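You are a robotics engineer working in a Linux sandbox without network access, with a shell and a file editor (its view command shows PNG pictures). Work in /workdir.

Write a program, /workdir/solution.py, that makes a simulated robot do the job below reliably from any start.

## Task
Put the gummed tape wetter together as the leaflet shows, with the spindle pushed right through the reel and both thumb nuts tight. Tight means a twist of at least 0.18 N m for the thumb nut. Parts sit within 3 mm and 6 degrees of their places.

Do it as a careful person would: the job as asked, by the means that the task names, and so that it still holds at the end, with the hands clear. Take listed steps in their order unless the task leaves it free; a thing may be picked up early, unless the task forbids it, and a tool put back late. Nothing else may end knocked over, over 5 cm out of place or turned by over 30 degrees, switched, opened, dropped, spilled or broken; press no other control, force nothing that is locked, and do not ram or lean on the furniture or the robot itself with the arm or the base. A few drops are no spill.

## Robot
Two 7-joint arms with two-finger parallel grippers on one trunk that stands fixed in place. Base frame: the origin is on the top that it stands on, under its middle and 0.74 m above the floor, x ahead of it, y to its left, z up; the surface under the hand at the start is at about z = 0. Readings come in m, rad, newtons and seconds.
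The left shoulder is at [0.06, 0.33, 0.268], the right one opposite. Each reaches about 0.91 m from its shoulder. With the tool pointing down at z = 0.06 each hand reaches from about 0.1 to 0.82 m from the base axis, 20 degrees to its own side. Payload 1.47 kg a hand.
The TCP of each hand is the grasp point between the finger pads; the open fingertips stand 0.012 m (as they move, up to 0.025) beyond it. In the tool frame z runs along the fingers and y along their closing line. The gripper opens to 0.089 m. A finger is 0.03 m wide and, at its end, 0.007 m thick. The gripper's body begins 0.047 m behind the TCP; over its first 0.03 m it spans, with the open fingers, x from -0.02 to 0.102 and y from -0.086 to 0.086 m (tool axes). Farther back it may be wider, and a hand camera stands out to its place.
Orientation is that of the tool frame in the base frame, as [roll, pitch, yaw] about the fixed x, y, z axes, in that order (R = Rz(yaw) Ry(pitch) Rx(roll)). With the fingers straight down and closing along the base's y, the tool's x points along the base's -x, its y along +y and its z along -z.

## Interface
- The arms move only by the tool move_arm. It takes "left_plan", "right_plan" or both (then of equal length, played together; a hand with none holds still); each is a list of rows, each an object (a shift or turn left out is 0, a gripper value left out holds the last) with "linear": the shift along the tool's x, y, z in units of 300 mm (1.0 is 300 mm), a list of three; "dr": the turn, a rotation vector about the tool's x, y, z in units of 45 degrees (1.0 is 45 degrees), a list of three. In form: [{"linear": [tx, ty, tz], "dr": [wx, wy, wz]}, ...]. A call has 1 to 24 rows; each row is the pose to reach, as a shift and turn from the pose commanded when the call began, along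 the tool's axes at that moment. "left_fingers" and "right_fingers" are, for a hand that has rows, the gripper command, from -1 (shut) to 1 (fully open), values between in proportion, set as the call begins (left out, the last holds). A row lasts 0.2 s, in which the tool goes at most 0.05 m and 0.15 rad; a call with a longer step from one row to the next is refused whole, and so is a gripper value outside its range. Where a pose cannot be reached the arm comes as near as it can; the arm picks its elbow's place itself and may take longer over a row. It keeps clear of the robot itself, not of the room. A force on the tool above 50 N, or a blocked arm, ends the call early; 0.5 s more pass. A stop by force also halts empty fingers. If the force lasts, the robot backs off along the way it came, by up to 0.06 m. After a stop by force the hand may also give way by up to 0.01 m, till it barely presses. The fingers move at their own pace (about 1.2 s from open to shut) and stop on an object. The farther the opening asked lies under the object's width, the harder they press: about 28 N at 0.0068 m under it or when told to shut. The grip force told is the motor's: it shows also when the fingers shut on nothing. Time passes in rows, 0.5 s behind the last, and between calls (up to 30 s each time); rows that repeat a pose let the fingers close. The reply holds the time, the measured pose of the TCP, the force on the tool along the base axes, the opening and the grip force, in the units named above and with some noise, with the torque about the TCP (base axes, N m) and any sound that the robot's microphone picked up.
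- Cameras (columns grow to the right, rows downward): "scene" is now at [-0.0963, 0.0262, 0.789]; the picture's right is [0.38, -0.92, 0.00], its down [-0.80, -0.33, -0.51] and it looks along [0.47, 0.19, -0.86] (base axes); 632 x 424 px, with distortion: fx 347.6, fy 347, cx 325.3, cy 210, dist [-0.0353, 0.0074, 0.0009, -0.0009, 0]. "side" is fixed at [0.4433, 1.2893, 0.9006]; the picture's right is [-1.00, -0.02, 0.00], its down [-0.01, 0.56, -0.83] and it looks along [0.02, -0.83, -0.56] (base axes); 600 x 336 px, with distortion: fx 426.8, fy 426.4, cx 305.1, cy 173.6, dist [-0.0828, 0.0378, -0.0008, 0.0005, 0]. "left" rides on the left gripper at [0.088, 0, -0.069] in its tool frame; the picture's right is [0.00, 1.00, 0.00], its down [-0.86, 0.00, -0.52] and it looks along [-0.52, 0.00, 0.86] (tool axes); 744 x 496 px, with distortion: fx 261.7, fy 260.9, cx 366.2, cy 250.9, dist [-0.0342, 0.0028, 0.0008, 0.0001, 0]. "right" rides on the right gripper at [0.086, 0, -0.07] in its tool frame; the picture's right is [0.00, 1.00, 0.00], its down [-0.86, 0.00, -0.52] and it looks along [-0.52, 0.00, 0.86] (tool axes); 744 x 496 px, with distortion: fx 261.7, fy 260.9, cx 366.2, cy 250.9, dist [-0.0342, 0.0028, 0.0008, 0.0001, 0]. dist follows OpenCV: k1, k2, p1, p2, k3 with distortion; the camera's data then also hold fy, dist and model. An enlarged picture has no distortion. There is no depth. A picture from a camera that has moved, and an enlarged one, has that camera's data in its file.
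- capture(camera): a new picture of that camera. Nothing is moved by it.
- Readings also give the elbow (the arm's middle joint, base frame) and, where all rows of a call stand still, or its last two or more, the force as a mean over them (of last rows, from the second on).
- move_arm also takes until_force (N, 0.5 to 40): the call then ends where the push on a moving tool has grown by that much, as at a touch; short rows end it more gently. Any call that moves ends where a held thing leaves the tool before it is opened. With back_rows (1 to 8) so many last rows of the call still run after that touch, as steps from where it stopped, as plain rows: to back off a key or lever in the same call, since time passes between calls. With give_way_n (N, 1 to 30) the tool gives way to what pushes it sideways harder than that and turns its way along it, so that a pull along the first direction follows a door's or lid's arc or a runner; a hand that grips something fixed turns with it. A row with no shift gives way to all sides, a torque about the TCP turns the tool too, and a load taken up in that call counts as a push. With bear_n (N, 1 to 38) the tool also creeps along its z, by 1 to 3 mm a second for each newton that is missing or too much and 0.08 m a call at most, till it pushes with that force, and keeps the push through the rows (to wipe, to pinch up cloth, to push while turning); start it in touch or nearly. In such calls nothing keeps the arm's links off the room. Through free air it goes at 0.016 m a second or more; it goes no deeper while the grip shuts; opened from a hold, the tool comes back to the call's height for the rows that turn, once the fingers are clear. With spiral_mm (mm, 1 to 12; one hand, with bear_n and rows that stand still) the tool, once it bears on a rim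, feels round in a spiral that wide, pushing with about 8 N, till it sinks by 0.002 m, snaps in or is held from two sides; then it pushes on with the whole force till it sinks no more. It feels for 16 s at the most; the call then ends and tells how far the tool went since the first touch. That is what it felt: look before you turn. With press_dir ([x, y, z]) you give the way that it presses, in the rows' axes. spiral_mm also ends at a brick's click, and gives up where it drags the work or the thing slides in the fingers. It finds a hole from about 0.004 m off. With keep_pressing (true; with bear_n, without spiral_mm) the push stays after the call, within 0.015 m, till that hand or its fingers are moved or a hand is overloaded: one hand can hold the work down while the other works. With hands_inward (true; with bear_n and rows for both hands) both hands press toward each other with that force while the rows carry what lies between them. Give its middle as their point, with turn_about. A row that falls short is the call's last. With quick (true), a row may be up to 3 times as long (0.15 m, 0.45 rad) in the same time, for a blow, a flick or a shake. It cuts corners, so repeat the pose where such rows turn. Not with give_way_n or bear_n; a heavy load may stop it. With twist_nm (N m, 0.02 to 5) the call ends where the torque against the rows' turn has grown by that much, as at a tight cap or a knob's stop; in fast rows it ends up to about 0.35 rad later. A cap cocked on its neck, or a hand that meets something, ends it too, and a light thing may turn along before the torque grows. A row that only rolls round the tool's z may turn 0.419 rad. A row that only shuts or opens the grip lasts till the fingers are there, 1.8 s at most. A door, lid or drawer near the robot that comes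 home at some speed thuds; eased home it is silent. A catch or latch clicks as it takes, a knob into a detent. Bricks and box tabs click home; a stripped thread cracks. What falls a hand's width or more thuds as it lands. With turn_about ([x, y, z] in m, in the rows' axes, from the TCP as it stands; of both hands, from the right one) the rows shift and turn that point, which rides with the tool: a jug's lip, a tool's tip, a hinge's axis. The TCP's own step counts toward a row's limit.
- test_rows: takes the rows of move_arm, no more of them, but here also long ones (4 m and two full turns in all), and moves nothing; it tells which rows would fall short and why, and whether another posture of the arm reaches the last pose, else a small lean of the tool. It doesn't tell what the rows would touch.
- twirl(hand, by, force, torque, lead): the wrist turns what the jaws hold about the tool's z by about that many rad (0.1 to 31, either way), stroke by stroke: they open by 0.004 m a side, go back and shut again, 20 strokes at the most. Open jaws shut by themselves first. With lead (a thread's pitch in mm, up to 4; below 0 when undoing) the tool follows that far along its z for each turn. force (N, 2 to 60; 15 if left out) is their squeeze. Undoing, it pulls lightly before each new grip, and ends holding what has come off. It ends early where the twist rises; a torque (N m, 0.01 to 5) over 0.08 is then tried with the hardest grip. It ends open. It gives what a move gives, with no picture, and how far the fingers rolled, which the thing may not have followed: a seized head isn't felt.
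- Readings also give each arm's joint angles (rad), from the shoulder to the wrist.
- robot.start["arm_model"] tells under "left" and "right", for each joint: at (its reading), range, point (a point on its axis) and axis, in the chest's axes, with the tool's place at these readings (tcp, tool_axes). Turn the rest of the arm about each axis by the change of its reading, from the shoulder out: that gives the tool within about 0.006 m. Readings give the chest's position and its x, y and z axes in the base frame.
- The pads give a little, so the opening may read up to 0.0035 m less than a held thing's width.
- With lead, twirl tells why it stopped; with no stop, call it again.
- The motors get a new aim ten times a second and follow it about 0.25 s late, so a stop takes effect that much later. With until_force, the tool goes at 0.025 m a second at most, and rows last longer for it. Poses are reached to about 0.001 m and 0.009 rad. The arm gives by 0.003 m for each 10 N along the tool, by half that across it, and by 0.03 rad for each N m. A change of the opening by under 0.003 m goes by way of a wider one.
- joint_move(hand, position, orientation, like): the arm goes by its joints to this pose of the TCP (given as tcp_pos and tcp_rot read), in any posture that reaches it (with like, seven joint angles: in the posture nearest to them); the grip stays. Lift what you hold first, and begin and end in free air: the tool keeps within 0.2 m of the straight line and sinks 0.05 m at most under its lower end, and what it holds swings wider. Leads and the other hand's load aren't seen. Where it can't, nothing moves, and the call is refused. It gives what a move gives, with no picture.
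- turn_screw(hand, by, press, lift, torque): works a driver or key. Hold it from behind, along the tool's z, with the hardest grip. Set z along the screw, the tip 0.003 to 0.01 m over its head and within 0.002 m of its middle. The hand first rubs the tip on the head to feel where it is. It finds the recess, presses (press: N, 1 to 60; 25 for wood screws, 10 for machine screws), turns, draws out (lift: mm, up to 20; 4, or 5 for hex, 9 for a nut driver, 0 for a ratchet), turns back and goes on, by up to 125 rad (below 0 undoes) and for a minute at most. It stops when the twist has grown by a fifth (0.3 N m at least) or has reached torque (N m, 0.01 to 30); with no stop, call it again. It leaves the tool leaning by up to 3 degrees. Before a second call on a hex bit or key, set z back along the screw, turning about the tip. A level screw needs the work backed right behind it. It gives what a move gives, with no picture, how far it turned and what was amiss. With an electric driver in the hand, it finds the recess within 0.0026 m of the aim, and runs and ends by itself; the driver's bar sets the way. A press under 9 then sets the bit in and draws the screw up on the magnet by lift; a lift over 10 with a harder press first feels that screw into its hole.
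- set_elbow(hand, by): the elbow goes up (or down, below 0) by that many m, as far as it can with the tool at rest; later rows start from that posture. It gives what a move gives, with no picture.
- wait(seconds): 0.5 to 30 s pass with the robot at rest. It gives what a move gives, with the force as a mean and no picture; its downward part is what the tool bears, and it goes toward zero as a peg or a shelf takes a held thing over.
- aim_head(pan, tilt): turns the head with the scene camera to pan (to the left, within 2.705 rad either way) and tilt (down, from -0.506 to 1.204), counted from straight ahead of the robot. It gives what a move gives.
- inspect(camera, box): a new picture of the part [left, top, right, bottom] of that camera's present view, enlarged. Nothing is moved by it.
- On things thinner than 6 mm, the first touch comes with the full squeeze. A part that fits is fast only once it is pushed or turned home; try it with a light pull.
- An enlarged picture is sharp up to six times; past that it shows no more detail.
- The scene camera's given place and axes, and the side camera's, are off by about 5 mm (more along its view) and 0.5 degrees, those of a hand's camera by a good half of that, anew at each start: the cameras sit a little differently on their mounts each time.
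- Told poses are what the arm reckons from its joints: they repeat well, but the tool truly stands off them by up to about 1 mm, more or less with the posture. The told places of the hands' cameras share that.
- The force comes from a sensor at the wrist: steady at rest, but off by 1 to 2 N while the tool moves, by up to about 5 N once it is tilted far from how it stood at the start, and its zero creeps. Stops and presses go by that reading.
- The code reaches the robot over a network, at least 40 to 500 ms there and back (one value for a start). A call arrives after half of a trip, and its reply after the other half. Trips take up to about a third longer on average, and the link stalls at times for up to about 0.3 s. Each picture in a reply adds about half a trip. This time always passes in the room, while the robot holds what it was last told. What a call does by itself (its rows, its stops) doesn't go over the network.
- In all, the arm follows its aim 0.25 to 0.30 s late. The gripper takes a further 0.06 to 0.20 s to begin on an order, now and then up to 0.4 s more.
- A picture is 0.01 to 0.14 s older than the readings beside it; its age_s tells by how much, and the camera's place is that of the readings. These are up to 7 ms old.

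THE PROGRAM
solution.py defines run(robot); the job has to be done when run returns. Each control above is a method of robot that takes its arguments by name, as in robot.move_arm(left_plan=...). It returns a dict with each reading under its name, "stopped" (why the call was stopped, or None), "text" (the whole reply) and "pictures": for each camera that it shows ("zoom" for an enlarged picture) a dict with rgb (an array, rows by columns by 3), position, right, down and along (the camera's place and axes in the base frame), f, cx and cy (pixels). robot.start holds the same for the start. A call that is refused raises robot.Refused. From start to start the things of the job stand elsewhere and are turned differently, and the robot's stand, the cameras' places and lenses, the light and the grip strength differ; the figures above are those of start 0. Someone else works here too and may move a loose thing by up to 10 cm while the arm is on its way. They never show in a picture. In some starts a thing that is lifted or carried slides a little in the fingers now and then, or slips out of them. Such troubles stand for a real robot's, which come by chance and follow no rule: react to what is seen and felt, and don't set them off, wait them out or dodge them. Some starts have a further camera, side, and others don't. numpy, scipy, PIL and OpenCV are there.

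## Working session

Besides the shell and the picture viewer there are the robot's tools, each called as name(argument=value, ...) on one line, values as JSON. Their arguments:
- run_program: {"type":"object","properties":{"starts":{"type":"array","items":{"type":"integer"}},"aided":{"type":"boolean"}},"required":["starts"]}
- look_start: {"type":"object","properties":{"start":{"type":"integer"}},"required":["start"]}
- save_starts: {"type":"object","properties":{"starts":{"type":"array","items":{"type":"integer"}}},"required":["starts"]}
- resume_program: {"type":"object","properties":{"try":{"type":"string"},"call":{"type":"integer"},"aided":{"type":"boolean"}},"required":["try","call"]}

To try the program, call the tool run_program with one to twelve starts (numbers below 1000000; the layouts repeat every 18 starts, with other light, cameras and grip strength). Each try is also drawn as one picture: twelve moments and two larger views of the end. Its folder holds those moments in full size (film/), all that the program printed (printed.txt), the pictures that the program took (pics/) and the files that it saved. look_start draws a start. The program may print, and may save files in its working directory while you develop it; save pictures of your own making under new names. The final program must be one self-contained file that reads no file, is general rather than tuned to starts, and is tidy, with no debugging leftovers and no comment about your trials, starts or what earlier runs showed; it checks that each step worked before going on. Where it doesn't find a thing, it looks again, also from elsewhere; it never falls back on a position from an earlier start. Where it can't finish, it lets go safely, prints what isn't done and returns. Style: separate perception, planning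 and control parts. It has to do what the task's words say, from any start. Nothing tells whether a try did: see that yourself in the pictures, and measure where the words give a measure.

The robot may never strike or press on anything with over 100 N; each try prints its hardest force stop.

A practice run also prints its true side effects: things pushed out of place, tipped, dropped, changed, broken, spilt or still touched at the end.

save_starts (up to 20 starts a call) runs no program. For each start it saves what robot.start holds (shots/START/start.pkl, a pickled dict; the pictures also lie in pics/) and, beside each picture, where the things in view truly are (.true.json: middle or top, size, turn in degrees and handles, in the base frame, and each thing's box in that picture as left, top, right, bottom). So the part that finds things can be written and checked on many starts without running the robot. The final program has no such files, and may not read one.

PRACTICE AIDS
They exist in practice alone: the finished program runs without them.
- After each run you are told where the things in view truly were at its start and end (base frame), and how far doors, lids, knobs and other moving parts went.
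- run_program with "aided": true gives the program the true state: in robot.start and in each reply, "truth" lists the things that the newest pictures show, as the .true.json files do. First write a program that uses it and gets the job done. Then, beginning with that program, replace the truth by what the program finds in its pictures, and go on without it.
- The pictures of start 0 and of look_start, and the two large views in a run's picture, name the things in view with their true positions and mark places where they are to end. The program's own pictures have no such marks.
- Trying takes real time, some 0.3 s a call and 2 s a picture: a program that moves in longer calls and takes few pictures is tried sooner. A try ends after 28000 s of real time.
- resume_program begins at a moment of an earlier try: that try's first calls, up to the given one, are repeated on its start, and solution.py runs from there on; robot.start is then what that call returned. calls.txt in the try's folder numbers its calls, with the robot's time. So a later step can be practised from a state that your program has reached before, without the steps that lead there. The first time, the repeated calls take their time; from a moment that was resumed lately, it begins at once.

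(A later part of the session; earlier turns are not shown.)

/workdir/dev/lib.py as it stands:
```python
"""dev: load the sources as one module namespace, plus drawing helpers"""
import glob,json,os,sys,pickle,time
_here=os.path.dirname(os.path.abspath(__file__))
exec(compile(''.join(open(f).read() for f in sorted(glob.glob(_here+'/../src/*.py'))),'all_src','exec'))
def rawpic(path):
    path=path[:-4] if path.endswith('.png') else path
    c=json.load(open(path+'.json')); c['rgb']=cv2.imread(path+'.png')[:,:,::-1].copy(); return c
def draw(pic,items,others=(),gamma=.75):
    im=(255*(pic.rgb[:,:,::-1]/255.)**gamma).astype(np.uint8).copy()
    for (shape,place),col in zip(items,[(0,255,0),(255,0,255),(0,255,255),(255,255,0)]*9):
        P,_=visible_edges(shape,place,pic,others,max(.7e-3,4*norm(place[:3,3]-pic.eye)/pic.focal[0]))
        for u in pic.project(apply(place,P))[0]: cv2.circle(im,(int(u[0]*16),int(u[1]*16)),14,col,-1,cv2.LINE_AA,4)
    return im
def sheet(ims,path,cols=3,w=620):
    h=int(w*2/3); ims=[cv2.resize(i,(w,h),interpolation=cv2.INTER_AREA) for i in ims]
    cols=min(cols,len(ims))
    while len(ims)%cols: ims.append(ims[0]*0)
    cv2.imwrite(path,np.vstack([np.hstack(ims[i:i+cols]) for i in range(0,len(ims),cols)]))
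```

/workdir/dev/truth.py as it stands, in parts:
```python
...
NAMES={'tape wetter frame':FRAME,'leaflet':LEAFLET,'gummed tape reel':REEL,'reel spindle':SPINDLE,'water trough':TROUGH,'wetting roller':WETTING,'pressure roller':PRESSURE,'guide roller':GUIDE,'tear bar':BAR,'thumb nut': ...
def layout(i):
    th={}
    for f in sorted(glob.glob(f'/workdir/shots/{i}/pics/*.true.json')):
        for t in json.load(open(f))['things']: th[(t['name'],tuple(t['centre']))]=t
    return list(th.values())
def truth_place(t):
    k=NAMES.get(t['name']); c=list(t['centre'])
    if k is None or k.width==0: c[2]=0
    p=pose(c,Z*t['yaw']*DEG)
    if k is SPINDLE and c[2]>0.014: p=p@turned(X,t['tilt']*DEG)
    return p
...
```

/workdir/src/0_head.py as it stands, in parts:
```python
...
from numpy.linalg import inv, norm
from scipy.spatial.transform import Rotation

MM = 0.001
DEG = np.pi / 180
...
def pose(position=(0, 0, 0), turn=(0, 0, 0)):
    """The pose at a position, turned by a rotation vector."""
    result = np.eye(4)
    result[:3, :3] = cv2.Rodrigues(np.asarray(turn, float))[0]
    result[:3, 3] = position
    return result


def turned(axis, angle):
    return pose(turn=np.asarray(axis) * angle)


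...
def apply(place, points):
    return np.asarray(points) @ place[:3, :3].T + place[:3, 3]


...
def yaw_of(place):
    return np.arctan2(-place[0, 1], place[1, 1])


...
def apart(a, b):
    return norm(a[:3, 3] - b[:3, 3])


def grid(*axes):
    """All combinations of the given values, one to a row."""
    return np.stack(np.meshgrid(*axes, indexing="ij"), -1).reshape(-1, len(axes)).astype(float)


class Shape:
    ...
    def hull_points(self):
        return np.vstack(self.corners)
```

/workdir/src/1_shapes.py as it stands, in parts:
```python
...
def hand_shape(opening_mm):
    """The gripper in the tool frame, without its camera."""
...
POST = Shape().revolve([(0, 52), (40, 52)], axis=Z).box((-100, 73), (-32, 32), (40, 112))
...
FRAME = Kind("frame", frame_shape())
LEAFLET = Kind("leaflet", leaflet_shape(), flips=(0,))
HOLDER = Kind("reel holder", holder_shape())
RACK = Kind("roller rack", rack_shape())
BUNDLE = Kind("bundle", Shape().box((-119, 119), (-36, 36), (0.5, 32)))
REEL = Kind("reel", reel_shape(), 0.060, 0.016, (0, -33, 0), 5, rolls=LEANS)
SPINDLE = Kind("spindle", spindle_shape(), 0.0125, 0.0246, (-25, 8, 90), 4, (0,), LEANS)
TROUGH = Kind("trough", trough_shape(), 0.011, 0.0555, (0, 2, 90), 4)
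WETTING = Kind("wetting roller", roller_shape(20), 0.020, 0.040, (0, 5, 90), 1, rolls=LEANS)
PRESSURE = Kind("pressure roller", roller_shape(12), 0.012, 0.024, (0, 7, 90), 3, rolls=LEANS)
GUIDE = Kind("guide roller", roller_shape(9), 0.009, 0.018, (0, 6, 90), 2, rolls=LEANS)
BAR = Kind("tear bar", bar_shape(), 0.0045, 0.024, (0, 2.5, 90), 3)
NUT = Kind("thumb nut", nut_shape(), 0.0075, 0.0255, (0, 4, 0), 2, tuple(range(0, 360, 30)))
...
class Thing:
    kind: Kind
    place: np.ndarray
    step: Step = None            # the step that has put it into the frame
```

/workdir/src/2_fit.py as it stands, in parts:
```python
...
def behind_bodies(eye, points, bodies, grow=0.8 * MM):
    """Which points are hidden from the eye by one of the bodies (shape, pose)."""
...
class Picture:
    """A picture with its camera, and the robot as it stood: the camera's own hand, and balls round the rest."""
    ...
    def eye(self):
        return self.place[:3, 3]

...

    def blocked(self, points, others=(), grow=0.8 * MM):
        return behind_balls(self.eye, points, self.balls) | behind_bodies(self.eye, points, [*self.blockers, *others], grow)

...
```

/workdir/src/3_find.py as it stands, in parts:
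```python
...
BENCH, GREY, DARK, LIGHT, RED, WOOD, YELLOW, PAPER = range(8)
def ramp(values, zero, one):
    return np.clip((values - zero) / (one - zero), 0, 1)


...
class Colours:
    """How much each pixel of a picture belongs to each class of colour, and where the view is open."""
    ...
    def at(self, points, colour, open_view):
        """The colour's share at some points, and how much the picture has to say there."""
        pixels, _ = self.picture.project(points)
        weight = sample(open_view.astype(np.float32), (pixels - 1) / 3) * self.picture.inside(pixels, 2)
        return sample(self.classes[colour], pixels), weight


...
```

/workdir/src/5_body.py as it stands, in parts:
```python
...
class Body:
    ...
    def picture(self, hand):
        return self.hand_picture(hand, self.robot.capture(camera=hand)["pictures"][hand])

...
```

run_program(starts=[19,20,21,22,23,24,25,26,27,28,29,30], aided=true)

```text
start 19: the program ran to its end; ended at 69 s after 45 calls; force stops 0; side effects: none; picture: runs/013_start19/film.png
truly, at the start (base frame, m): tape wetter frame middle [0.32, 0.225, 0.048], turned 134.0 degrees; gummed tape reel middle [0.56, 0.356, 0.068], turned -141.0 degrees; reel spindle middle [0.394, 0.46, 0.013], turned 127.0 degrees; water trough middle [0.325, 0.393, 0.011], turned -55.0 degrees; wetting roller middle [0.159, 0.195, 0.02], turned -35.0 degrees; guide roller middle [0.231, -0.043, 0.031], turned -139.0 degrees; pressure roller middle [0.034, -0.178, 0.012], turned -121.0 degrees; guide roller middle [0.145, -0.119, 0.031], turned -139.0 degrees; tear bar middle [0.252, 0.112, 0.005], turned -12.0 degrees; thumb nut middle [0.048, 0.113, 0.008], turned -31.0 degrees; thumb nut middle [0.123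, -0.023, 0.008], turned 171.0 degrees; leaflet middle [0.567, 0.018, 0.133], turned -139.0 degrees; reel holder middle [0.54, 0.34, 0.02], turned -141.0 degrees; roller rack middle [0.215, -0.058, 0.018], turned -139.0 degrees
truly, at the end (base frame, m): tape wetter frame middle [0.32, 0.225, 0.048], turned 134.0 degrees; gummed tape reel middle [0.56, 0.356, 0.068], turned -141.0 degrees; reel spindle middle [0.394, 0.46, 0.013], turned 127.0 degrees; water trough middle [0.325, 0.393, 0.011], turned -55.0 degrees; wetting roller middle [0.159, 0.195, 0.02], turned -35.0 degrees; guide roller middle [0.231, -0.043, 0.031], turned -139.0 degrees; pressure roller middle [0.034, -0.178, 0.012], turned -121.0 degrees; guide roller middle [0.145, -0.119, 0.031], turned -139.0 degrees; tear bar middle [0.252, 0.112, 0.005], turned -12.0 degrees; thumb nut middle [0.048, 0.113, 0.008], turned -31.0 degrees; thumb nut middle [0.123, -0.023, 0.008], turned 171.0 degrees; roller rack middle [0.215, -0.058, 0.018], turned -139.0 degrees; taped trimmings bundle middle [0.219, -0.431, 0.016], turned -135.0 degrees
13 ['l', 'r', 'l', 'l', 'r', 'l', 'r', 'l', 'r', 'l', 'l', 'l', 'l'] cover 0.95 0.86 bench [1.414 0.849] -135
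calls 45 cpu 3

start 20: the program ran to its end; ended at 66 s after 38 calls; force stops 0; side effects: none; picture: runs/013_start20/film.png
truly, at the start (base frame, m): tape wetter frame middle [0.387, 0.043, 0.048], turned -134.0 degrees; gummed tape reel middle [0.629, 0.45, 0.068], turned -154.0 degrees; reel spindle middle [0.703, 0.336, 0.013], turned -56.0 degrees; water trough middle [0.329, 0.244, 0.011], turned -19.0 degrees; wetting roller middle [0.192, 0.256, 0.02], turned -59.0 degrees; guide roller middle [0.154, -0.011, 0.031], turned -128.0 degrees; pressure roller middle [0.035, -0.168, 0.012], turned -37.0 degrees; guide roller middle [0.083, -0.101, 0.031], turned -128.0 degrees; tear bar middle [0.193, -0.136, 0.005], turned -106.0 degrees; thumb nut middle [0.232, 0.129, 0.008], turned 7.0 degrees; thumb nut middle [0.285, 0.105, 0.008], turned 30.0 degrees; leaflet middle [0.572, -0.005, 0.133], turned -135.0 degrees; roller rack middle [0.141, -0.028, 0.018], turned -128.0 degrees; reel holder middle [0.606, 0.439, 0.02], turned -154.0 degrees
truly, at the end (base frame, m): tape wetter frame middle [0.387, 0.043, 0.048], turned -134.0 degrees; gummed tape reel middle [0.629, 0.45, 0.068], turned -154.0 degrees; reel spindle middle [0.703, 0.336, 0.013], turned -56.0 degrees; water trough middle [0.329, 0.244, 0.011], turned -19.0 degrees; wetting roller middle [0.192, 0.256, 0.02], turned -59.0 degrees; guide roller middle [0.154, -0.011, 0.031], turned -128.0 degrees; pressure roller middle [0.035, -0.168, 0.012], turned -37.0 degrees; guide roller middle [0.083, -0.101, 0.031], turned -128.0 degrees; tear bar middle [0.193, -0.136, 0.005], turned -106.0 degrees; thumb nut middle [0.232, 0.129, 0.008], turned 7.0 degrees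; thumb nut middle [0.285, 0.105, 0.008], turned 30.0 degrees; leaflet middle [0.572, -0.005, 0.133], turned -135.0 degrees; taped trimmings bundle middle [0.255, -0.396, 0.016], turned -135.0 degrees; roller rack middle [0.141, -0.028, 0.018], turned -128.0 degrees
12 ['l', 'r', 'l', 'l', 'l', 'l', 'l', 'l', 'l', 'l', 'r', 'l'] cover 0.95 0.85 bench [1.386 0.834] -135
calls 38 cpu 3

start 21: the program ran to its end; ended at 63 s after 37 calls; force stops 0; side effects: none; picture: runs/013_start21/film.png
truly, at the start (base frame, m): tape wetter frame middle [0.317, -0.174, 0.048], turned -48.0 degrees; gummed tape reel middle [0.147, 0.115, 0.068], turned -33.0 degrees; reel spindle middle [0.061, -0.085, 0.013], turned -74.0 degrees; water trough middle [0.38, -0.057, 0.011], turned 32.0 degrees; wetting roller middle [0.685, -0.602, 0.02], turned -142.0 degrees; guide roller middle [0.559, -0.421, 0.031], turned -70.0 degrees; pressure roller middle [0.746, -0.425, 0.012], turned 98.0 degrees; guide roller middle [0.599, -0.529, 0.031], turned -70.0 degrees; tear bar middle [0.197, -0.211, 0.005], turned 30.0 degrees; thumb nut middle [0.334, -0.372, 0.008], turned 78.0 degrees; thumb nut middle [0.326, -0.448, 0.008], turned 30.0 degrees; leaflet middle [0.556, 0.023, 0.133], turned -47.0 degrees; roller rack middle [0.567, -0.441, 0.018], turned -70.0 degrees; reel holder middle [0.169, 0.101, 0.02], turned -33.0 degrees
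truly, at the end (base frame, m): tape wetter frame middle [0.317, -0.174, 0.048], turned -48.0 degrees; gummed tape reel middle [0.147, 0.115, 0.068], turned -33.0 degrees; reel spindle middle [0.061, -0.085, 0.013], turned -74.0 degrees; water trough middle [0.38, -0.057, 0.011], turned 32.0 degrees; wetting roller middle [0.685, -0.602, 0.02], turned -142.0 degrees; guide roller middle [0.559, -0.421, 0.031], turned -70.0 degrees; pressure roller middle [0.746, -0.425, 0.012], turned 98.0 degrees; guide roller middle [0.599, -0.529, 0.031], turned -70.0 degrees; tear bar middle [0.197, -0.211, 0.005], turned 30.0 degrees; thumb nut middle [0.334, -0.372, 0.008], turned 78.0 degrees; thumb nut middle [0.326, -0.448, 0.008], turned 30.0 degrees; roller rack middle [0.567, -0.441, 0.018], turned -70.0 degrees; reel holder middle [0.169, 0.101, 0.02], turned -33.0 degrees
13 ['l', 'r', 'r', 'r', 'l', 'r', 'r', 'r', 'r', 'l', 'r', 'l', 'r'] cover 0.96 0.88 bench [1.407 0.852] -46
calls 37 cpu 4

start 22: the program ran to its end; ended at 44 s after 31 calls; force stops 0; side effects: none; picture: runs/013_start22/film.png
truly, at the start (base frame, m): tape wetter frame middle [0.392, -0.126, 0.048], turned -40.0 degrees; gummed tape reel middle [0.147, 0.108, 0.068], turned -28.0 degrees; reel spindle middle [0.14, -0.012, 0.013], turned -135.0 degrees; water trough middle [0.249, -0.161, 0.011], turned 86.0 degrees; wetting roller middle [0.653, -0.332, 0.02], turned 86.0 degrees; guide roller middle [0.566, -0.446, 0.031], turned -85.0 degrees; pressure roller middle [0.345, -0.413, 0.012], turned 163.0 degrees; guide roller middle [0.576, -0.561, 0.031], turned -85.0 degrees; tear bar middle [0.122, -0.112, 0.005], turned -8.0 degrees; thumb nut middle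 [0.233, -0.361, 0.008], turned -18.0 degrees; thumb nut middle [0.328, -0.457, 0.008], turned -173.0 degrees; leaflet middle [0.632, -0.071, 0.133], turned -46.0 degrees; reel holder middle [0.17, 0.096, 0.02], turned -28.0 degrees; roller rack middle [0.568, -0.468, 0.018], turned -85.0 degrees
truly, at the end (base frame, m): tape wetter frame middle [0.392, -0.126, 0.048], turned -40.0 degrees; gummed tape reel middle [0.147, 0.108, 0.068], turned -28.0 degrees; reel spindle middle [0.14, -0.012, 0.013], turned -135.0 degrees; water trough middle [0.249, -0.161, 0.011], turned 86.0 degrees; wetting roller middle [0.653, -0.332, 0.02], turned 86.0 degrees; guide roller middle [0.566, -0.446, 0.031], turned -85.0 degrees; pressure roller middle [0.345, -0.413, 0.012], turned 163.0 degrees; guide roller middle [0.576, -0.561, 0.031], turned -85.0 degrees; tear bar middle [0.122, -0.112, 0.005], turned -8.0 degrees; thumb nut middle [0.233, -0.361, 0.008], turned -18.0 degrees; thumb nut middle [0.328, -0.457, 0.008], turned -173.0 degrees; reel holder middle [0.17, 0.096, 0.02], turned -28.0 degrees
11 ['l', 'r', 'r', 'r', 'r', 'r', 'r', 'l', 'r', 'l', 'r'] cover 0.96 0.85 bench [1.399 0.84 ] -46
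calls 31 cpu 4

start 23: the program ran to its end; ended at 75 s after 39 calls; force stops 0; side effects: none; picture: runs/013_start23/film.png
truly, at the start (base frame, m): tape wetter frame middle [0.457, -0.15, 0.048], turned -38.0 degrees; gummed tape reel middle [0.135, 0.068, 0.068], turned -53.0 degrees; reel spindle middle [0.255, 0.008, 0.017], turned 126.0 degrees; water trough middle [0.357, -0.339, 0.011], turned -161.0 degrees; wetting roller middle [0.753, -0.294, 0.02], turned -70.0 degrees; guide roller middle [0.62, -0.412, 0.031], turned -37.0 degrees; pressure roller middle [0.769, -0.528, 0.012], turned -65.0 degrees; guide roller middle [0.711, -0.482, 0.031], turned -37.0 degrees; tear bar middle [0.232, -0.306, 0.005], turned 177.0 degrees; thumb nut middle [0.428, -0.305, 0.008], turned 173.0 degrees; thumb nut middle [0.374, -0.416, 0.008], turned -173.0 degrees; leaflet middle [0.605, 0.012, 0.133], turned -49.0 degrees; reel holder middle [0.151, 0.047, 0.02], turned -53.0 degrees; roller rack middle [0.637, -0.425, 0.018], turned -37.0 degrees
truly, at the end (base frame, m): tape wetter frame middle [0.457, -0.15, 0.048], turned -38.0 degrees; gummed tape reel middle [0.135, 0.068, 0.068], turned -53.0 degrees; reel spindle middle [0.255, 0.008, 0.017], turned 126.0 degrees; water trough middle [0.357, -0.339, 0.011], turned -161.0 degrees; wetting roller middle [0.753, -0.294, 0.02], turned -70.0 degrees; guide roller middle [0.62, -0.412, 0.031], turned -37.0 degrees; pressure roller middle [0.769, -0.528, 0.012], turned -65.0 degrees; guide roller middle [0.711, -0.482, 0.031], turned -37.0 degrees; tear bar middle [0.232, -0.306, 0.005], turned 177.0 degrees; thumb nut middle [0.428, -0.305, 0.008], turned 173.0 degrees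; thumb nut middle [0.374, -0.416, 0.008], turned -173.0 degrees
12 ['l', 'r', 'l', 'r', 'r', 'l', 'r', 'r', 'l', 'l', 'r', 'l'] cover 0.95 0.86 bench [1.398 0.851] -46
calls 39 cpu 4

start 24: the program ran to its end; ended at 80 s after 38 calls; force stops 0; side effects: none; picture: runs/013_start24/film.png
truly, at the start (base frame, m): tape wetter frame middle [0.346, -0.218, 0.048], turned -37.0 degrees; gummed tape reel middle [0.147, 0.146, 0.068], turned -22.0 degrees; reel spindle middle [0.124, -0.015, 0.013], turned -105.0 degrees; water trough middle [0.157, -0.211, 0.011], turned -2.0 degrees; wetting roller middle [0.244, -0.43, 0.024], turned -77.0 degrees; guide roller middle [0.579, -0.395, 0.031], turned -45.0 degrees; pressure roller middle [0.735, -0.457, 0.012], turned 55.0 degrees; guide roller middle [0.66, -0.476, 0.031], turned -45.0 degrees; tear bar middle [0.204, -0.428, 0.005], turned 41.0 degrees; thumb nut middle [0.351, -0.486, 0.008], turned 153.0 degrees; thumb nut middle [0.48, -0.432, 0.008], turned -122.0 degrees; leaflet middle [0.521, -0.082, 0.133], turned -38.0 degrees; roller rack middle [0.594, -0.41, 0.018], turned -45.0 degrees; reel holder middle [0.171, 0.137, 0.02], turned -22.0 degrees
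truly, at the end (base frame, m): tape wetter frame middle [0.346, -0.218, 0.048], turned -37.0 degrees; gummed tape reel middle [0.147, 0.146, 0.068], turned -22.0 degrees; reel spindle middle [0.124, -0.015, 0.013], turned -105.0 degrees; water trough middle [0.157, -0.211, 0.011], turned -2.0 degrees; wetting roller middle [0.244, -0.43, 0.024], turned -77.0 degrees; guide roller middle [0.579, -0.395, 0.031], turned -45.0 degrees; pressure roller middle [0.735, -0.457, 0.012], turned 55.0 degrees; guide roller middle [0.66, -0.476, 0.031], turned -45.0 degrees; tear bar middle [0.204, -0.428, 0.005], turned 41.0 degrees; thumb nut middle [0.351, -0.486, 0.008], turned 153.0 degrees; thumb nut middle [0.48, -0.432, 0.008], turned -122.0 degrees; reel holder middle [0.171, 0.137, 0.02], turned -22.0 degrees
12 ['l', 'r', 'r', 'r', 'l', 'r', 'r', 'r', 'r', 'l', 'r', 'r'] cover 0.96 0.87 bench [1.386 0.834] -45
calls 38 cpu 4

start 25: the program ran to its end; ended at 80 s after 45 calls; force stops 0; side effects: none; picture: runs/013_start25/film.png
truly, at the start (base frame, m): tape wetter frame middle [0.4, 0.202, 0.048], turned -135.0 degrees; gummed tape reel middle [0.58, 0.559, 0.068], turned -110.0 degrees; reel spindle middle [0.419, 0.62, 0.013], turned -50.0 degrees; water trough middle [0.346, 0.324, 0.011], turned 43.0 degrees; wetting roller middle [0.429, 0.082, 0.02], turned 87.0 degrees; guide roller middle [0.149, -0.023, 0.031], turned -146.0 degrees; pressure roller middle [0.14, 0.201, 0.012], turned 91.0 degrees; guide roller middle [0.054, -0.088, 0.031], turned -146.0 degrees; tear bar middle [0.182, 0.274, 0.005], turned 16.0 degrees; thumb nut middle [0.246, 0.223, 0.008], turned 172.0 degrees; thumb nut middle [0.224, 0.083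, 0.008], turned -27.0 degrees; leaflet middle [0.611, 0.03, 0.133], turned -136.0 degrees; reel holder middle [0.571, 0.534, 0.02], turned -110.0 degrees; roller rack middle [0.131, -0.035, 0.018], turned -146.0 degrees
truly, at the end (base frame, m): tape wetter frame middle [0.4, 0.202, 0.048], turned -135.0 degrees; gummed tape reel middle [0.58, 0.559, 0.068], turned -110.0 degrees; reel spindle middle [0.419, 0.62, 0.013], turned -50.0 degrees; water trough middle [0.346, 0.324, 0.011], turned 43.0 degrees; wetting roller middle [0.429, 0.082, 0.02], turned 87.0 degrees; guide roller middle [0.149, -0.023, 0.031], turned -146.0 degrees; pressure roller middle [0.14, 0.201, 0.012], turned 91.0 degrees; guide roller middle [0.054, -0.088, 0.031], turned -146.0 degrees; tear bar middle [0.182, 0.274, 0.005], turned 16.0 degrees; thumb nut middle [0.246, 0.223, 0.008], turned 172.0 degrees; thumb nut middle [0.224, 0.083, 0.008], turned -27.0 degrees; roller rack middle [0.131, -0.035, 0.018], turned -146.0 degrees; taped trimmings bundle middle [0.255, -0.396, 0.016], turned -135.0 degrees
12 ['l', 'r', 'l', 'l', 'r', 'l', 'r', 'l', 'l', 'l', 'r', 'l'] cover 0.95 0.85 bench [1.4   0.841] -135
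calls 45 cpu 3

start 26: the program ran to its end; ended at 61 s after 35 calls; force stops 0; side effects: none; picture: runs/013_start26/film.png
truly, at the start (base frame, m): tape wetter frame middle [0.304, -0.275, 0.048], turned 37.0 degrees; gummed tape reel middle [0.194, 0.089, 0.068], turned -45.0 degrees; reel spindle middle [0.367, 0.083, 0.013], turned 175.0 degrees; water trough middle [0.183, -0.155, 0.011], turned -135.0 degrees; wetting roller middle [0.773, -0.423, 0.02], turned -106.0 degrees; guide roller middle [0.572, -0.481, 0.031], turned -25.0 degrees; pressure roller middle [0.308, -0.452, 0.012], turned -151.0 degrees; guide roller middle [0.676, -0.53, 0.031], turned -25.0 degrees; tear bar middle [0.538, -0.233, 0.005], turned 94.0 degrees; thumb nut middle [0.382, -0.399, 0.008], turned -70.0 degrees; thumb nut middle [0.485, -0.38, 0.008], turned -148.0 degrees; leaflet middle [0.659, -0.072, 0.133], turned -56.0 degrees; roller rack middle [0.591, -0.49, 0.018], turned -25.0 degrees; reel holder middle [0.212, 0.071, 0.02], turned -45.0 degrees
truly, at the end (base frame, m): tape wetter frame middle [0.304, -0.275, 0.048], turned 37.0 degrees; gummed tape reel middle [0.194, 0.089, 0.068], turned -45.0 degrees; reel spindle middle [0.367, 0.083, 0.013], turned 175.0 degrees; water trough middle [0.183, -0.155, 0.011], turned -135.0 degrees; wetting roller middle [0.773, -0.423, 0.02], turned -106.0 degrees; guide roller middle [0.572, -0.481, 0.031], turned -25.0 degrees; pressure roller middle [0.308, -0.452, 0.012], turned -151.0 degrees; guide roller middle [0.676, -0.53, 0.031], turned -25.0 degrees; tear bar middle [0.538, -0.233, 0.005], turned 94.0 degrees; thumb nut middle [0.382, -0.399, 0.008], turned -70.0 degrees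; thumb nut middle [0.485, -0.38, 0.008], turned -148.0 degrees; reel holder middle [0.212, 0.071, 0.02], turned -45.0 degrees; roller rack middle [0.591, -0.49, 0.018], turned -25.0 degrees
12 ['l', 'r', 'r', 'r', 'l', 'r', 'l', 'r', 'l', 'r', 'r', 'r'] cover 0.96 0.88 bench [1.378 0.838] -46
calls 35 cpu 3

start 27: the program ran to its end; ended at 73 s after 40 calls; force stops 0; side effects: none; picture: runs/013_start27/film.png
truly, at the start (base frame, m): tape wetter frame middle [0.364, 0.123, 0.048], turned 43.0 degrees; gummed tape reel middle [0.714, 0.355, 0.068], turned -142.0 degrees; reel spindle middle [0.512, 0.359, 0.013], turned 63.0 degrees; water trough middle [0.534, 0.111, 0.011], turned -90.0 degrees; wetting roller middle [0.342, -0.103, 0.02], turned -119.0 degrees; guide roller middle [0.161, -0.122, 0.031], turned -157.0 degrees; pressure roller middle [0.222, 0.083, 0.012], turned 159.0 degrees; guide roller middle [0.055, -0.167, 0.031], turned -157.0 degrees; tear bar middle [0.186, 0.289, 0.005], turned -173.0 degrees; thumb nut middle [0.213, 0.197, 0.008], turned -26.0 degrees; thumb nut middle [0.148, 0.116, 0.008], turned -16.0 degrees; leaflet middle [0.602, -0.059, 0.133], turned -135.0 degrees
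truly, at the end (base frame, m): tape wetter frame middle [0.364, 0.123, 0.048], turned 43.0 degrees; gummed tape reel middle [0.714, 0.355, 0.068], turned -142.0 degrees; reel spindle middle [0.512, 0.359, 0.013], turned 63.0 degrees; water trough middle [0.534, 0.111, 0.011], turned -90.0 degrees; wetting roller middle [0.342, -0.103, 0.02], turned -119.0 degrees; guide roller middle [0.161, -0.122, 0.031], turned -157.0 degrees; pressure roller middle [0.222, 0.083, 0.012], turned 159.0 degrees; guide roller middle [0.055, -0.167, 0.031], turned -157.0 degrees; tear bar middle [0.186, 0.289, 0.005], turned -173.0 degrees; thumb nut middle [0.213, 0.197, 0.008], turned -26.0 degrees; thumb nut middle [0.148, 0.116, 0.008], turned -16.0 degrees; roller rack middle [0.141, -0.13, 0.018], turned -157.0 degrees
12 ['l', 'r', 'l', 'l', 'r', 'l', 'r', 'l', 'l', 'l', 'r', 'l'] cover 0.96 0.87 bench [1.414 0.849] -135
calls 40 cpu 4

start 28: the program ran to its end; ended at 70 s after 47 calls; force stops 0; side effects: none; picture: runs/013_start28/film.png
truly, at the start (base frame, m): tape wetter frame middle [0.43, 0.147, 0.048], turned -132.0 degrees; gummed tape reel middle [0.573, 0.484, 0.068], turned -100.0 degrees; reel spindle middle [0.673, 0.328, 0.013], turned 76.0 degrees; water trough middle [0.334, 0.383, 0.011], turned 99.0 degrees; wetting roller middle [0.263, -0.074, 0.02], turned 112.0 degrees; guide roller middle [0.171, -0.013, 0.031], turned -135.0 degrees; pressure roller middle [0.139, 0.136, 0.012], turned 35.0 degrees; guide roller middle [0.09, -0.094, 0.031], turned -135.0 degrees; tear bar middle [0.19, 0.197, 0.005], turned 139.0 degrees; thumb nut middle [0.254, 0.14, 0.008], turned -161.0 degrees; thumb nut middle [0.093,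 0.059, 0.008], turned 53.0 degrees; leaflet middle [0.605, 0.028, 0.133], turned -134.0 degrees; reel holder middle [0.568, 0.459, 0.02], turned -100.0 degrees; roller rack middle [0.156, -0.028, 0.018], turned -135.0 degrees
truly, at the end (base frame, m): tape wetter frame middle [0.43, 0.147, 0.048], turned -132.0 degrees; gummed tape reel middle [0.573, 0.484, 0.068], turned -100.0 degrees; reel spindle middle [0.673, 0.328, 0.013], turned 76.0 degrees; water trough middle [0.334, 0.383, 0.011], turned 99.0 degrees; wetting roller middle [0.263, -0.074, 0.02], turned 112.0 degrees; guide roller middle [0.171, -0.013, 0.031], turned -135.0 degrees; pressure roller middle [0.139, 0.136, 0.012], turned 35.0 degrees; guide roller middle [0.09, -0.094, 0.031], turned -135.0 degrees; tear bar middle [0.19, 0.197, 0.005], turned 139.0 degrees; thumb nut middle [0.254, 0.14, 0.008], turned -161.0 degrees; thumb nut middle [0.093, 0.059, 0.008], turned 53.0 degrees; taped trimmings bundle middle [0.255, -0.396, 0.016], turned -135.0 degrees; roller rack middle [0.156, -0.028, 0.018], turned -135.0 degrees; leaflet middle [0.605, 0.028, 0.133], turned -134.0 degrees
13 ['l', 'r', 'l', 'l', 'l', 'r', 'l', 'l', 'l', 'l', 'l', 'l', 'l'] cover 0.95 0.87 bench [1.393 0.834] -135
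calls 47 cpu 4

start 29: the program ran to its end; ended at 47 s after 33 calls; force stops 0; side effects: none; picture: runs/013_start29/film.png
truly, at the start (base frame, m): tape wetter frame middle [0.389, -0.196, 0.048], turned -42.0 degrees; gummed tape reel middle [0.191, 0.103, 0.068], turned -48.0 degrees; reel spindle middle [0.161, -0.147, 0.013], turned 122.0 degrees; water trough middle [0.46, -0.068, 0.011], turned 33.0 degrees; wetting roller middle [0.753, -0.563, 0.02], turned 104.0 degrees; guide roller middle [0.595, -0.427, 0.031], turned -56.0 degrees; pressure roller middle [0.752, -0.38, 0.012], turned -135.0 degrees; guide roller middle [0.66, -0.522, 0.031], turned -56.0 degrees; tear bar middle [0.262, -0.253, 0.005], turned -54.0 degrees; thumb nut middle [0.273, -0.332, 0.008], turned -80.0 degrees; thumb nut middle [0.429, -0.464, 0.008], turned 108.0 degrees; leaflet middle [0.611, 0.018, 0.133], turned -46.0 degrees; roller rack middle [0.608, -0.445, 0.018], turned -56.0 degrees; reel holder middle [0.208, 0.083, 0.02], turned -48.0 degrees
truly, at the end (base frame, m): tape wetter frame middle [0.389, -0.196, 0.048], turned -42.0 degrees; gummed tape reel middle [0.191, 0.103, 0.068], turned -48.0 degrees; reel spindle middle [0.161, -0.147, 0.013], turned 122.0 degrees; water trough middle [0.46, -0.068, 0.011], turned 33.0 degrees; wetting roller middle [0.753, -0.563, 0.02], turned 104.0 degrees; guide roller middle [0.595, -0.427, 0.031], turned -56.0 degrees; pressure roller middle [0.752, -0.38, 0.012], turned -135.0 degrees; guide roller middle [0.66, -0.522, 0.031], turned -56.0 degrees; tear bar middle [0.262, -0.253, 0.005], turned -54.0 degrees; thumb nut middle [0.273, -0.332, 0.008], turned -80.0 degrees; thumb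 nut middle [0.429, -0.464, 0.008], turned 108.0 degrees; leaflet middle [0.611, 0.018, 0.133], turned -46.0 degrees; reel holder middle [0.208, 0.083, 0.02], turned -48.0 degrees
12 ['l', 'r', 'r', 'r', 'l', 'r', 'r', 'l', 'r', 'r', 'r', 'l'] cover 0.95 0.88 bench [1.393 0.834] -45
calls 33 cpu 2

start 30: the program ran to its end; ended at 102 s after 51 calls; force stops 0; side effects: none; picture: runs/013_start30/film.png
truly, at the start (base frame, m): tape wetter frame middle [0.341, 0.167, 0.048], turned -44.0 degrees; gummed tape reel middle [0.642, 0.508, 0.068], turned -115.0 degrees; reel spindle middle [0.515, 0.171, 0.013], turned -92.0 degrees; water trough middle [0.465, 0.4, 0.011], turned 70.0 degrees; wetting roller middle [0.204, -0.142, 0.02], turned 69.0 degrees; guide roller middle [0.175, 0.002, 0.031], turned -133.0 degrees; pressure roller middle [0.109, 0.184, 0.012], turned -36.0 degrees; guide roller middle [0.097, -0.082, 0.031], turned -133.0 degrees; tear bar middle [0.28, -0.06, 0.005], turned 33.0 degrees; thumb nut middle [0.216, 0.139, 0.008], turned 55.0 degrees; thumb nut middle [0.131, 0.085, 0.008], turned -105.0 degrees; leaflet middle [0.579, -0.002, 0.133], turned -135.0 degrees; roller rack middle [0.16, -0.014, 0.018], turned -133.0 degrees
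truly, at the end (base frame, m): tape wetter frame middle [0.341, 0.167, 0.048], turned -44.0 degrees; gummed tape reel middle [0.642, 0.508, 0.068], turned -115.0 degrees; reel spindle middle [0.515, 0.171, 0.013], turned -92.0 degrees; water trough middle [0.465, 0.4, 0.011], turned 70.0 degrees; wetting roller middle [0.204, -0.142, 0.02], turned 69.0 degrees; guide roller middle [0.175, 0.002, 0.031], turned -133.0 degrees; pressure roller middle [0.109, 0.184, 0.012], turned -36.0 degrees; guide roller middle [0.097, -0.082, 0.031], turned -133.0 degrees; tear bar middle [0.28, -0.06, 0.005], turned 33.0 degrees; thumb nut middle [0.216, 0.139, 0.008], turned 55.0 degrees; thumb nut middle [0.131, 0.085, 0.008], turned -105.0 degrees; leaflet middle [0.579, -0.002, 0.133], turned -135.0 degrees; taped trimmings bundle middle [0.255, -0.396, 0.016], turned -135.0 degrees; reel holder middle [0.631, 0.484, 0.02], turned -115.0 degrees; roller rack middle [0.16, -0.014, 0.018], turned -133.0 degrees
14 ['l', 'r', 'l', 'l', 'l', 'r', 'l', 'l', 'l', 'l', 'l', 'r', 'l', 'l'] cover 0.95 0.87 bench [1.393 0.849] -135
calls 51 cpu 4
```

```bash
cd /workdir; cat >> src/3_find.py <<'E'


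# What each kind shows from above, as patches: colour, height over its origin, x and y extent (mm).
LOOKS = {
    LEAFLET: ((PAPER, 40, (-205, 205), (-70, 60)), (PAPER, 130, (-205, 205), (-22, 55)), (PAPER, 210, (-205, 205), (22, 55))),
    FRAME: ((RED, 8, (-174, 174), (-49, 49)), (RED, 70, (-136, -84), (-14, 14)), (RED, 70, (-32, 108), (-28, 28))),
    HOLDER: ((WOOD, 6, (-95, 95), (-55, 55)), (WOOD, 35, (-60, 10), (-18, 18))),
    RACK: ((WOOD, 5, (-112, 112), (-35, 35)), (WOOD, 30, (-110, 110), (-30, 30))),
    BUNDLE: ((WOOD, 8, (-119, 119), (-36, 36)), (WOOD, 30, (-119, 119), (-36, 36))),
    REEL: ((WOOD, 10, (-57, 57), (-8, 8)), (WOOD, 42, (-40, 40), (-8, 8))),
    TROUGH: ((YELLOW, 4, (-27, 27), (-22, 22)),),
    SPINDLE: ((DARK, 0, (-12, 12), (-45, 2)), (GREY, 0, (-11, 11), (-45, 44)), (LIGHT, 0, (-8, 8), (4, 42))),
    WETTING: ((LIGHT, 0, (-19, 19), (-16, 16)),),
    BAR: ((LIGHT, 3, (-11, 11), (-44, 44)), (GREY, 3, (-11, 11), (-44, 44))),
    PRESSURE: ((DARK, 0, (-11, 11), (-16, 16)), (GREY, 0, (-5, 5), (-33, 33))),
    GUIDE: ((YELLOW, 0, (-8, 8), (-16, 16)),),
    NUT: ((DARK, 3, (-10, 10), (-10, 10)), (GREY, 3, (-10, 10), (-10, 10))),
}


class Chart:
    """A part of the bench seen from above: at any height, how much of a colour the pictures agree on."""
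    CELL = 3 * MM

    def __init__(self, views, points):
        self.views, self.open = views, [view.open for view in views]
        axes = [np.arange(low, high, self.CELL) for low, high in zip(points.min(0)[:2] - 0.08, points.max(0)[:2] + 0.08)]
        self.cells, self.size = grid(*axes, [0]), [len(axis) for axis in axes]
        self.wanted = np.flatnonzero(cKDTree(points[:, :2]).query(self.cells[:, :2], distance_upper_bound=0.08)[0] < 1)

    def cover(self, thing):
        """Leaves out the pixels that a thing accounts for."""
        self.open = [mask & ~behind_bodies(view.picture.eye, view.sights, [thing.body], 2.5 * MM).reshape(mask.shape)
                     for view, mask in zip(self.views, self.open)]

    def layer(self, colour, height):
        points = self.cells[self.wanted] + height * Z
        total, weights = 0, 0.01
        for view, mask in zip(self.views, self.open):
            share, weight = view.at(points, colour, mask)
            weight = weight * view.picture.sharpness(points)
            total, weights = total + share * weight, weights + weight
        layer = np.zeros(len(self.cells), np.float32)
        layer[self.wanted] = total / weights
        return layer.reshape(self.size)

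    def stencil(self, xs, ys, turn):
        """Weights that take the mean over a patch less the mean over a band round it."""
        band = 5 + 0.05 * max(np.ptp(xs), np.ptp(ys))
        half = int((np.hypot(np.abs(xs).max(), np.abs(ys).max()) + 3 * band) * MM / self.CELL)
        axis = np.arange(-half, half + 1) * self.CELL / MM
        x, y, _ = apply(turned(Z, -turn), grid(axis, axis, [0])).T
        outside = np.max([xs[0] - x, x - xs[1], ys[0] - y, y - ys[1]], 0)
        inner, outer = ramp(outside, 1.5, -1.5), ramp(abs(outside - 1.3 * band), 0.8 * band, 0.4 * band)
        return (inner / inner.sum() - outer / outer.sum()).reshape(len(axis), -1).astype(np.float32)

    def matches(self, kind, height, count):
        """The best places for a thing of this kind with its origin at this height, each with its merit."""
        turns = np.arange(0, 360 / len(kind.flips), 10) * DEG
        merits = 0
        for colour, z, xs, ys in LOOKS[kind]:
            layer = self.layer(colour, height + z * MM)
            merits = merits + np.array([cv2.filter2D(layer, -1, self.stencil(xs, ys, turn), borderType=cv2.BORDER_CONSTANT)
                                        for turn in turns]).reshape(len(turns), -1) / len(LOOKS[kind])
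        best, found = merits.max(0), []
        for _ in range(count):
            cell = best.argmax()
            found.append((best[cell], pose(self.cells[cell] + height * Z, Z * turns[merits[:, cell].argmax()])))
            best[norm(self.cells - self.cells[cell], axis=1) < 0.025] = -1
        return found
E
python - <<'E'
def sub(p,a,b,n=1):
    s=open(p).read(); assert s.count(a)>=1,(p,a); open(p,'w').write(s.replace(a,b) if n==0 else s.replace(a,b,n))
sub('/workdir/src/0_head.py','from scipy.spatial.transform','from scipy.spatial import cKDTree\nfrom scipy.spatial.transform')
sub('/workdir/src/1_shapes.py','''    step: Step = None            # the step that has put it into the frame''','''    step: Step = None            # the step that has put it into the frame

    @property
    def body(self):
        return self.kind.shape, self.place

    def corners(self):
        return apply(self.place, self.kind.shape.hull_points())''')
sub('/workdir/src/2_fit.py','''    def blocked(self, points''','''    def sharpness(self, points):
        """How much the picture tells about points on the bench: most from near by and from above."""
        toward = self.eye - points
        return (0.3 * np.maximum(toward[..., 2], 0)) ** 2 / (toward ** 2).sum(-1) ** 2

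    def blocked(self, points''')
E
cd dev; cat > sv.py <<'E'
from truth import *
def load(run):
    d=pickle.load(open(run+'/survey.pkl','rb')); pics=[]
    for v in d['pics']:
        p=Picture.__new__(Picture); vars(p).update(v); p.blockers=[(POST,np.eye(4)),(hand_shape(89),p.tool)]; pics.append(p)
    n=int(run.split('start')[-1])
    th={(t['name'],tuple(t['centre'])):t for t in d['truth']+layout(n%18)}
    truth=[Thing(NAMES[t['name']],truth_place(t)) for t in th.values() if t['name'] in NAMES]
    bench,half=d['bench']
    return pics,apply(bench,grid(*(np.arange(.06-h,h-.05,.02) for h in half),[0])),truth
def err(kind,place,truth):
    c=[t for t in truth if t.kind is kind]
    if not c: return (-1,0)
    t=min(c,key=lambda t:apart(t.place,place)); per=2*np.pi/len(kind.flips) if kind is not NUT else 1e-9
    if kind is FRAME: per=2*np.pi
    return round(apart(t.place,place)/MM,1),round(((yaw_of(place)-yaw_of(t.place)+per/2)%per-per/2)/DEG)
RUNS=['/workdir/runs/012_start18']+sorted(glob.glob('/workdir/runs/013_*'))
E
cat > t12.py <<'E'
from sv import *
FRAME.__dict__['flips']=(0,); HOLDER.__dict__['flips']=(0,)
for run in RUNS[int(sys.argv[1]):int(sys.argv[2])]:
    pics,spots,truth=load(run); t0=time.time()
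    ch=Chart([Colours(p) for p in pics],spots); out=run[-7:]
    for kind in LOOKS:
        h={REEL:.068,GUIDE:.031}.get(kind,kind.rest)
        m=ch.matches(kind,h,4 if kind in(NUT,GUIDE) else 2)
        out+=f" | {kind.name[:6]} "+' '.join(f"{a:.2f}({e[0]:.0f},{e[1]})" if e[0]<25 else f"{a:.2f}x" for a,p in m for e in [err(kind,p,truth)])
        if kind not in(HOLDER,RACK):
            for t in truth:
                if t.kind is kind: ch.cover(t)
    print(out,round(time.time()-t0),flush=True)
E
(OMP_NUM_THREADS=1 python t12.py 0 7 > ../tmp/a.txt & OMP_NUM_THREADS=1 python t12.py 7 13 > ../tmp/b.txt; wait); cat ../tmp/a.txt ../tmp/b.txt
```

```text
start18 | leafle 0.40x 0.38x | frame 0.52(13,1) 0.45x | reel h 0.51x 0.50x | roller 0.81(7,4) 0.76x | bundle 0.83(2,5) 0.78x | reel 0.47x 0.44(6,1) | trough 0.86(6,4) 0.37x | spindl 0.77(8,-5) 0.52x | wettin 0.84(2,2) 0.66x | tear b 0.87(2,-2) 0.58x | pressu 0.75(1,-2) 0.61x | guide  0.83(5,-6) 0.83(5,-6) 0.26x 0.14x | thumb  0.67(4,0) 0.67(2,0) 0.60x 0.46x 14
start19 | leafle 0.35x 0.35x | frame 0.44(4,-4) 0.42(24,6) | reel h 0.57x 0.52x | roller 0.81(3,-1) 0.73x | bundle 0.78(2,5) 0.78x | reel 0.44x 0.41x | trough 0.90(3,-5) 0.39x | spindl 0.77(4,-177) 0.55x | wettin 0.78(5,-5) 0.66x | tear b 0.95(2,2) 0.61x | pressu 0.87(3,1) 0.68x | guide  0.90(2,-1) 0.89(4,-1) 0.17x 0.12x | thumb  0.84(2,0) 0.83(3,0) 0.64x 0.55x 13
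start20 | leafle 0.38x 0.38x | frame 0.48(9,-6) 0.44(19,-6) | reel h 0.52x 0.52x | roller 0.83(2,-2) 0.75x | bundle 0.80x 0.73x | reel 0.70x 0.65x | trough 0.93(3,-1) 0.37(25,-1) | spindl 0.75(2,-4) 0.56x | wettin 0.72(6,-1) 0.61x | tear b 0.93(2,-4) 0.62(24,-4) | pressu 0.86(4,-3) 0.65x | guide  0.86(4,-2) 0.86(0,-2) 0.17x 0.14(22,-12) | thumb  0.86(2,0) 0.83(3,0) 0.62x 0.56x 12
start21 | leafle 0.37x 0.37x | frame 0.44(2,8) 0.40(24,168) | reel h 0.52x 0.52x | roller 0.81(4,0) 0.71x | bundle 0.80(-1,0) 0.71(-1,0) | reel 0.54x 0.52x | trough 0.84(4,-2) 0.36(24,88) | spindl 0.70(5,4) 0.54x | wettin 0.66x 0.66(3,-8) | tear b 0.79(2,0) 0.66x | pressu 0.76(9,2) 0.67x | guide  0.71(4,0) 0.65x 0.59(6,0) 0.39x | thumb  0.75(1,0) 0.74(1,0) 0.56x 0.54x 13
start22 | leafle 0.33x 0.32x | frame 0.49(6,-10) 0.48x | reel h 0.58x 0.55x | roller 0.77(2,5) 0.69x | bundle 0.76(-1,0) 0.69(-1,0) | reel 0.61x 0.55x | trough 0.91(2,4) 0.39(25,4) | spindl 0.80(2,-5) 0.58x | wettin 0.76(5,-86) 0.66x | tear b 0.90(3,-2) 0.60x | pressu 0.72(1,-3) 0.63x | guide  0.89(3,5) 0.88(6,5) 0.46x 0.21x | thumb  0.82(3,0) 0.71(3,0) 0.63x 0.59x 12
start23 | leafle 0.42x 0.40x | frame 0.55(11,-2) 0.49(25,-172) | reel h 0.53x 0.50x | roller 0.80(4,-3) 0.72x | bundle 0.76(-1,0) 0.72(-1,0) | reel 0.50x 0.48x | trough 0.91(2,1) 0.40x | spindl 0.70(6,-6) 0.56x | wettin 0.77(7,-90) 0.66x | tear b 0.93(3,3) 0.60x | pressu 0.79(2,-5) 0.63x | guide  0.83(2,-3) 0.76(2,-3) 0.28x 0.23x | thumb  0.81(3,0) 0.75(3,0) 0.57x 0.56x 13
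start24 | leafle 0.39x 0.38x | frame 0.45(12,177) 0.44x | reel h 0.54x 0.50x | roller 0.78(6,-5) 0.71x | bundle 0.75(-1,0) 0.71(-1,0) | reel 0.56x 0.52x | trough 0.84(2,2) 0.33(25,-78) | spindl 0.77(3,-5) 0.49x | wettin 0.68x 0.65(8,17) | tear b 0.88(1,-1) 0.60(24,-1) | pressu 0.78(3,5) 0.65x | guide  0.91(3,5) 0.90(2,-5) 0.12x 0.12(23,5) | thumb  0.86(1,0) 0.83(2,0) 0.55x 0.54x 12
start25 | leafle 0.40(23,-174) 0.38x | frame 0.47(8,5) 0.45x | reel h 0.49x 0.48x | roller 0.78(1,-4) 0.71x | bundle 0.75x 0.69x | reel 0.46(8,10) 0.44x | trough 0.85(2,-3) 0.39x | spindl 0.76(1,-180) 0.54x | wettin 0.79(3,3) 0.71x | tear b 0.90(1,4) 0.60x | pressu 0.78(2,-1) 0.62x | guide  0.87(3,-4) 0.78(4,-4) 0.40x 0.16x | thumb  0.80(1,0) 0.70(3,0) 0.61x 0.54x 12
start26 | leafle 0.35x 0.34x | frame 0.51(2,3) 0.42x | reel h 0.49x 0.46x | roller 0.73(4,5) 0.66x | bundle 0.75(-1,0) 0.69(-1,0) | reel 0.47x 0.46x | trough 0.87(2,-5) 0.43(24,-5) | spindl 0.80(2,-5) 0.52x | wettin 0.68x 0.65(5,76) | tear b 0.85(5,-4) 0.62x | pressu 0.74(3,1) 0.71x | guide  0.73(4,-5) 0.64(2,-15) 0.12x 0.08x | thumb  0.67(5,0) 0.66(4,0) 0.59x 0.58x 12
start27 | leafle 0.32x 0.32x | frame 0.49(9,-3) 0.45x | reel h 0.52x 0.50x | roller 0.79(1,-3) 0.78x | bundle 0.81(2,5) 0.78x | reel 0.59x 0.56x | trough 0.93(2,0) 0.41x | spindl 0.81(3,-3) 0.56x | wettin 0.73(1,-1) 0.64x | tear b 0.93(2,3) 0.61x | pressu 0.76(1,1) 0.62x | guide  0.84(1,-3) 0.81(2,-3) 0.29x 0.13x | thumb  0.89(1,0) 0.86(1,0) 0.50x 0.48x 12
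start28 | leafle 0.40(21,-176) 0.37x | frame 0.43(4,2) 0.41x | reel h 0.51x 0.50x | roller 0.79(3,-5) 0.71x | bundle 0.76x 0.68x | reel 0.44x 0.44x | trough 0.87(1,1) 0.40x | spindl 0.73(4,-6) 0.59x | wettin 0.85(0,-2) 0.68x | tear b 0.93(2,1) 0.69x | pressu 0.81(2,-5) 0.67x | guide  0.89(2,-5) 0.87(2,5) 0.20x 0.19x | thumb  0.83(2,0) 0.81(2,0) 0.72x 0.57x 13
start29 | leafle 0.40x 0.39x | frame 0.49(6,2) 0.46(22,172) | reel h 0.51x 0.49x | roller 0.77(1,-4) 0.68x | bundle 0.76(-1,0) 0.68(-1,0) | reel 0.49x 0.48x | trough 0.90(4,-3) 0.39x | spindl 0.78(2,-2) 0.52x | wettin 0.70(11,86) 0.69x | tear b 0.84(4,4) 0.71x | pressu 0.76(3,-5) 0.60x | guide  0.82(3,-4) 0.77(2,6) 0.17x 0.17x | thumb  0.84(4,0) 0.82(2,0) 0.54x 0.52x 13
start30 | leafle 0.40x 0.40x | frame 0.45(21,174) 0.45(15,4) | reel h 0.49x 0.49x | roller 0.81(4,3) 0.72x | bundle 0.77x 0.71x | reel 0.50x 0.46(8,5) | trough 0.87(3,0) 0.38x | spindl 0.79(4,2) 0.57x | wettin 0.81(5,1) 0.65x | tear b 0.91(3,-3) 0.59(23,-3) | pressu 0.77(2,-4) 0.60x | guide  0.85(4,3) 0.85(6,3) 0.27x 0.12x | thumb  0.84(3,0) 0.80(2,0) 0.65x 0.50x 14
```

```bash
cd /workdir/dev; cat > t13.py <<'E'
from sv import *
rows=[]
for run in (RUNS[0],RUNS[3],RUNS[8]):
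    pics,spots,truth=load(run)
    ch=Chart([Colours(p) for p in pics],spots); row=[]
    for c,h in ((PAPER,.13),(BENCH,.13),(RED,.07),(WOOD,.006),(WOOD,.09)):
        L=ch.layer(c,h)[::-1,::-1]; im=cv2.applyColorMap((L*255).astype(np.uint8),cv2.COLORMAP_VIRIDIS); row.append(cv2.resize(im,(390,390),interpolation=cv2.INTER_AREA))
    rows.append(np.hstack(row))
cv2.imwrite('../tmp/m.png',np.vstack(rows))
E
python t13.py
```

```text
(no output)
```

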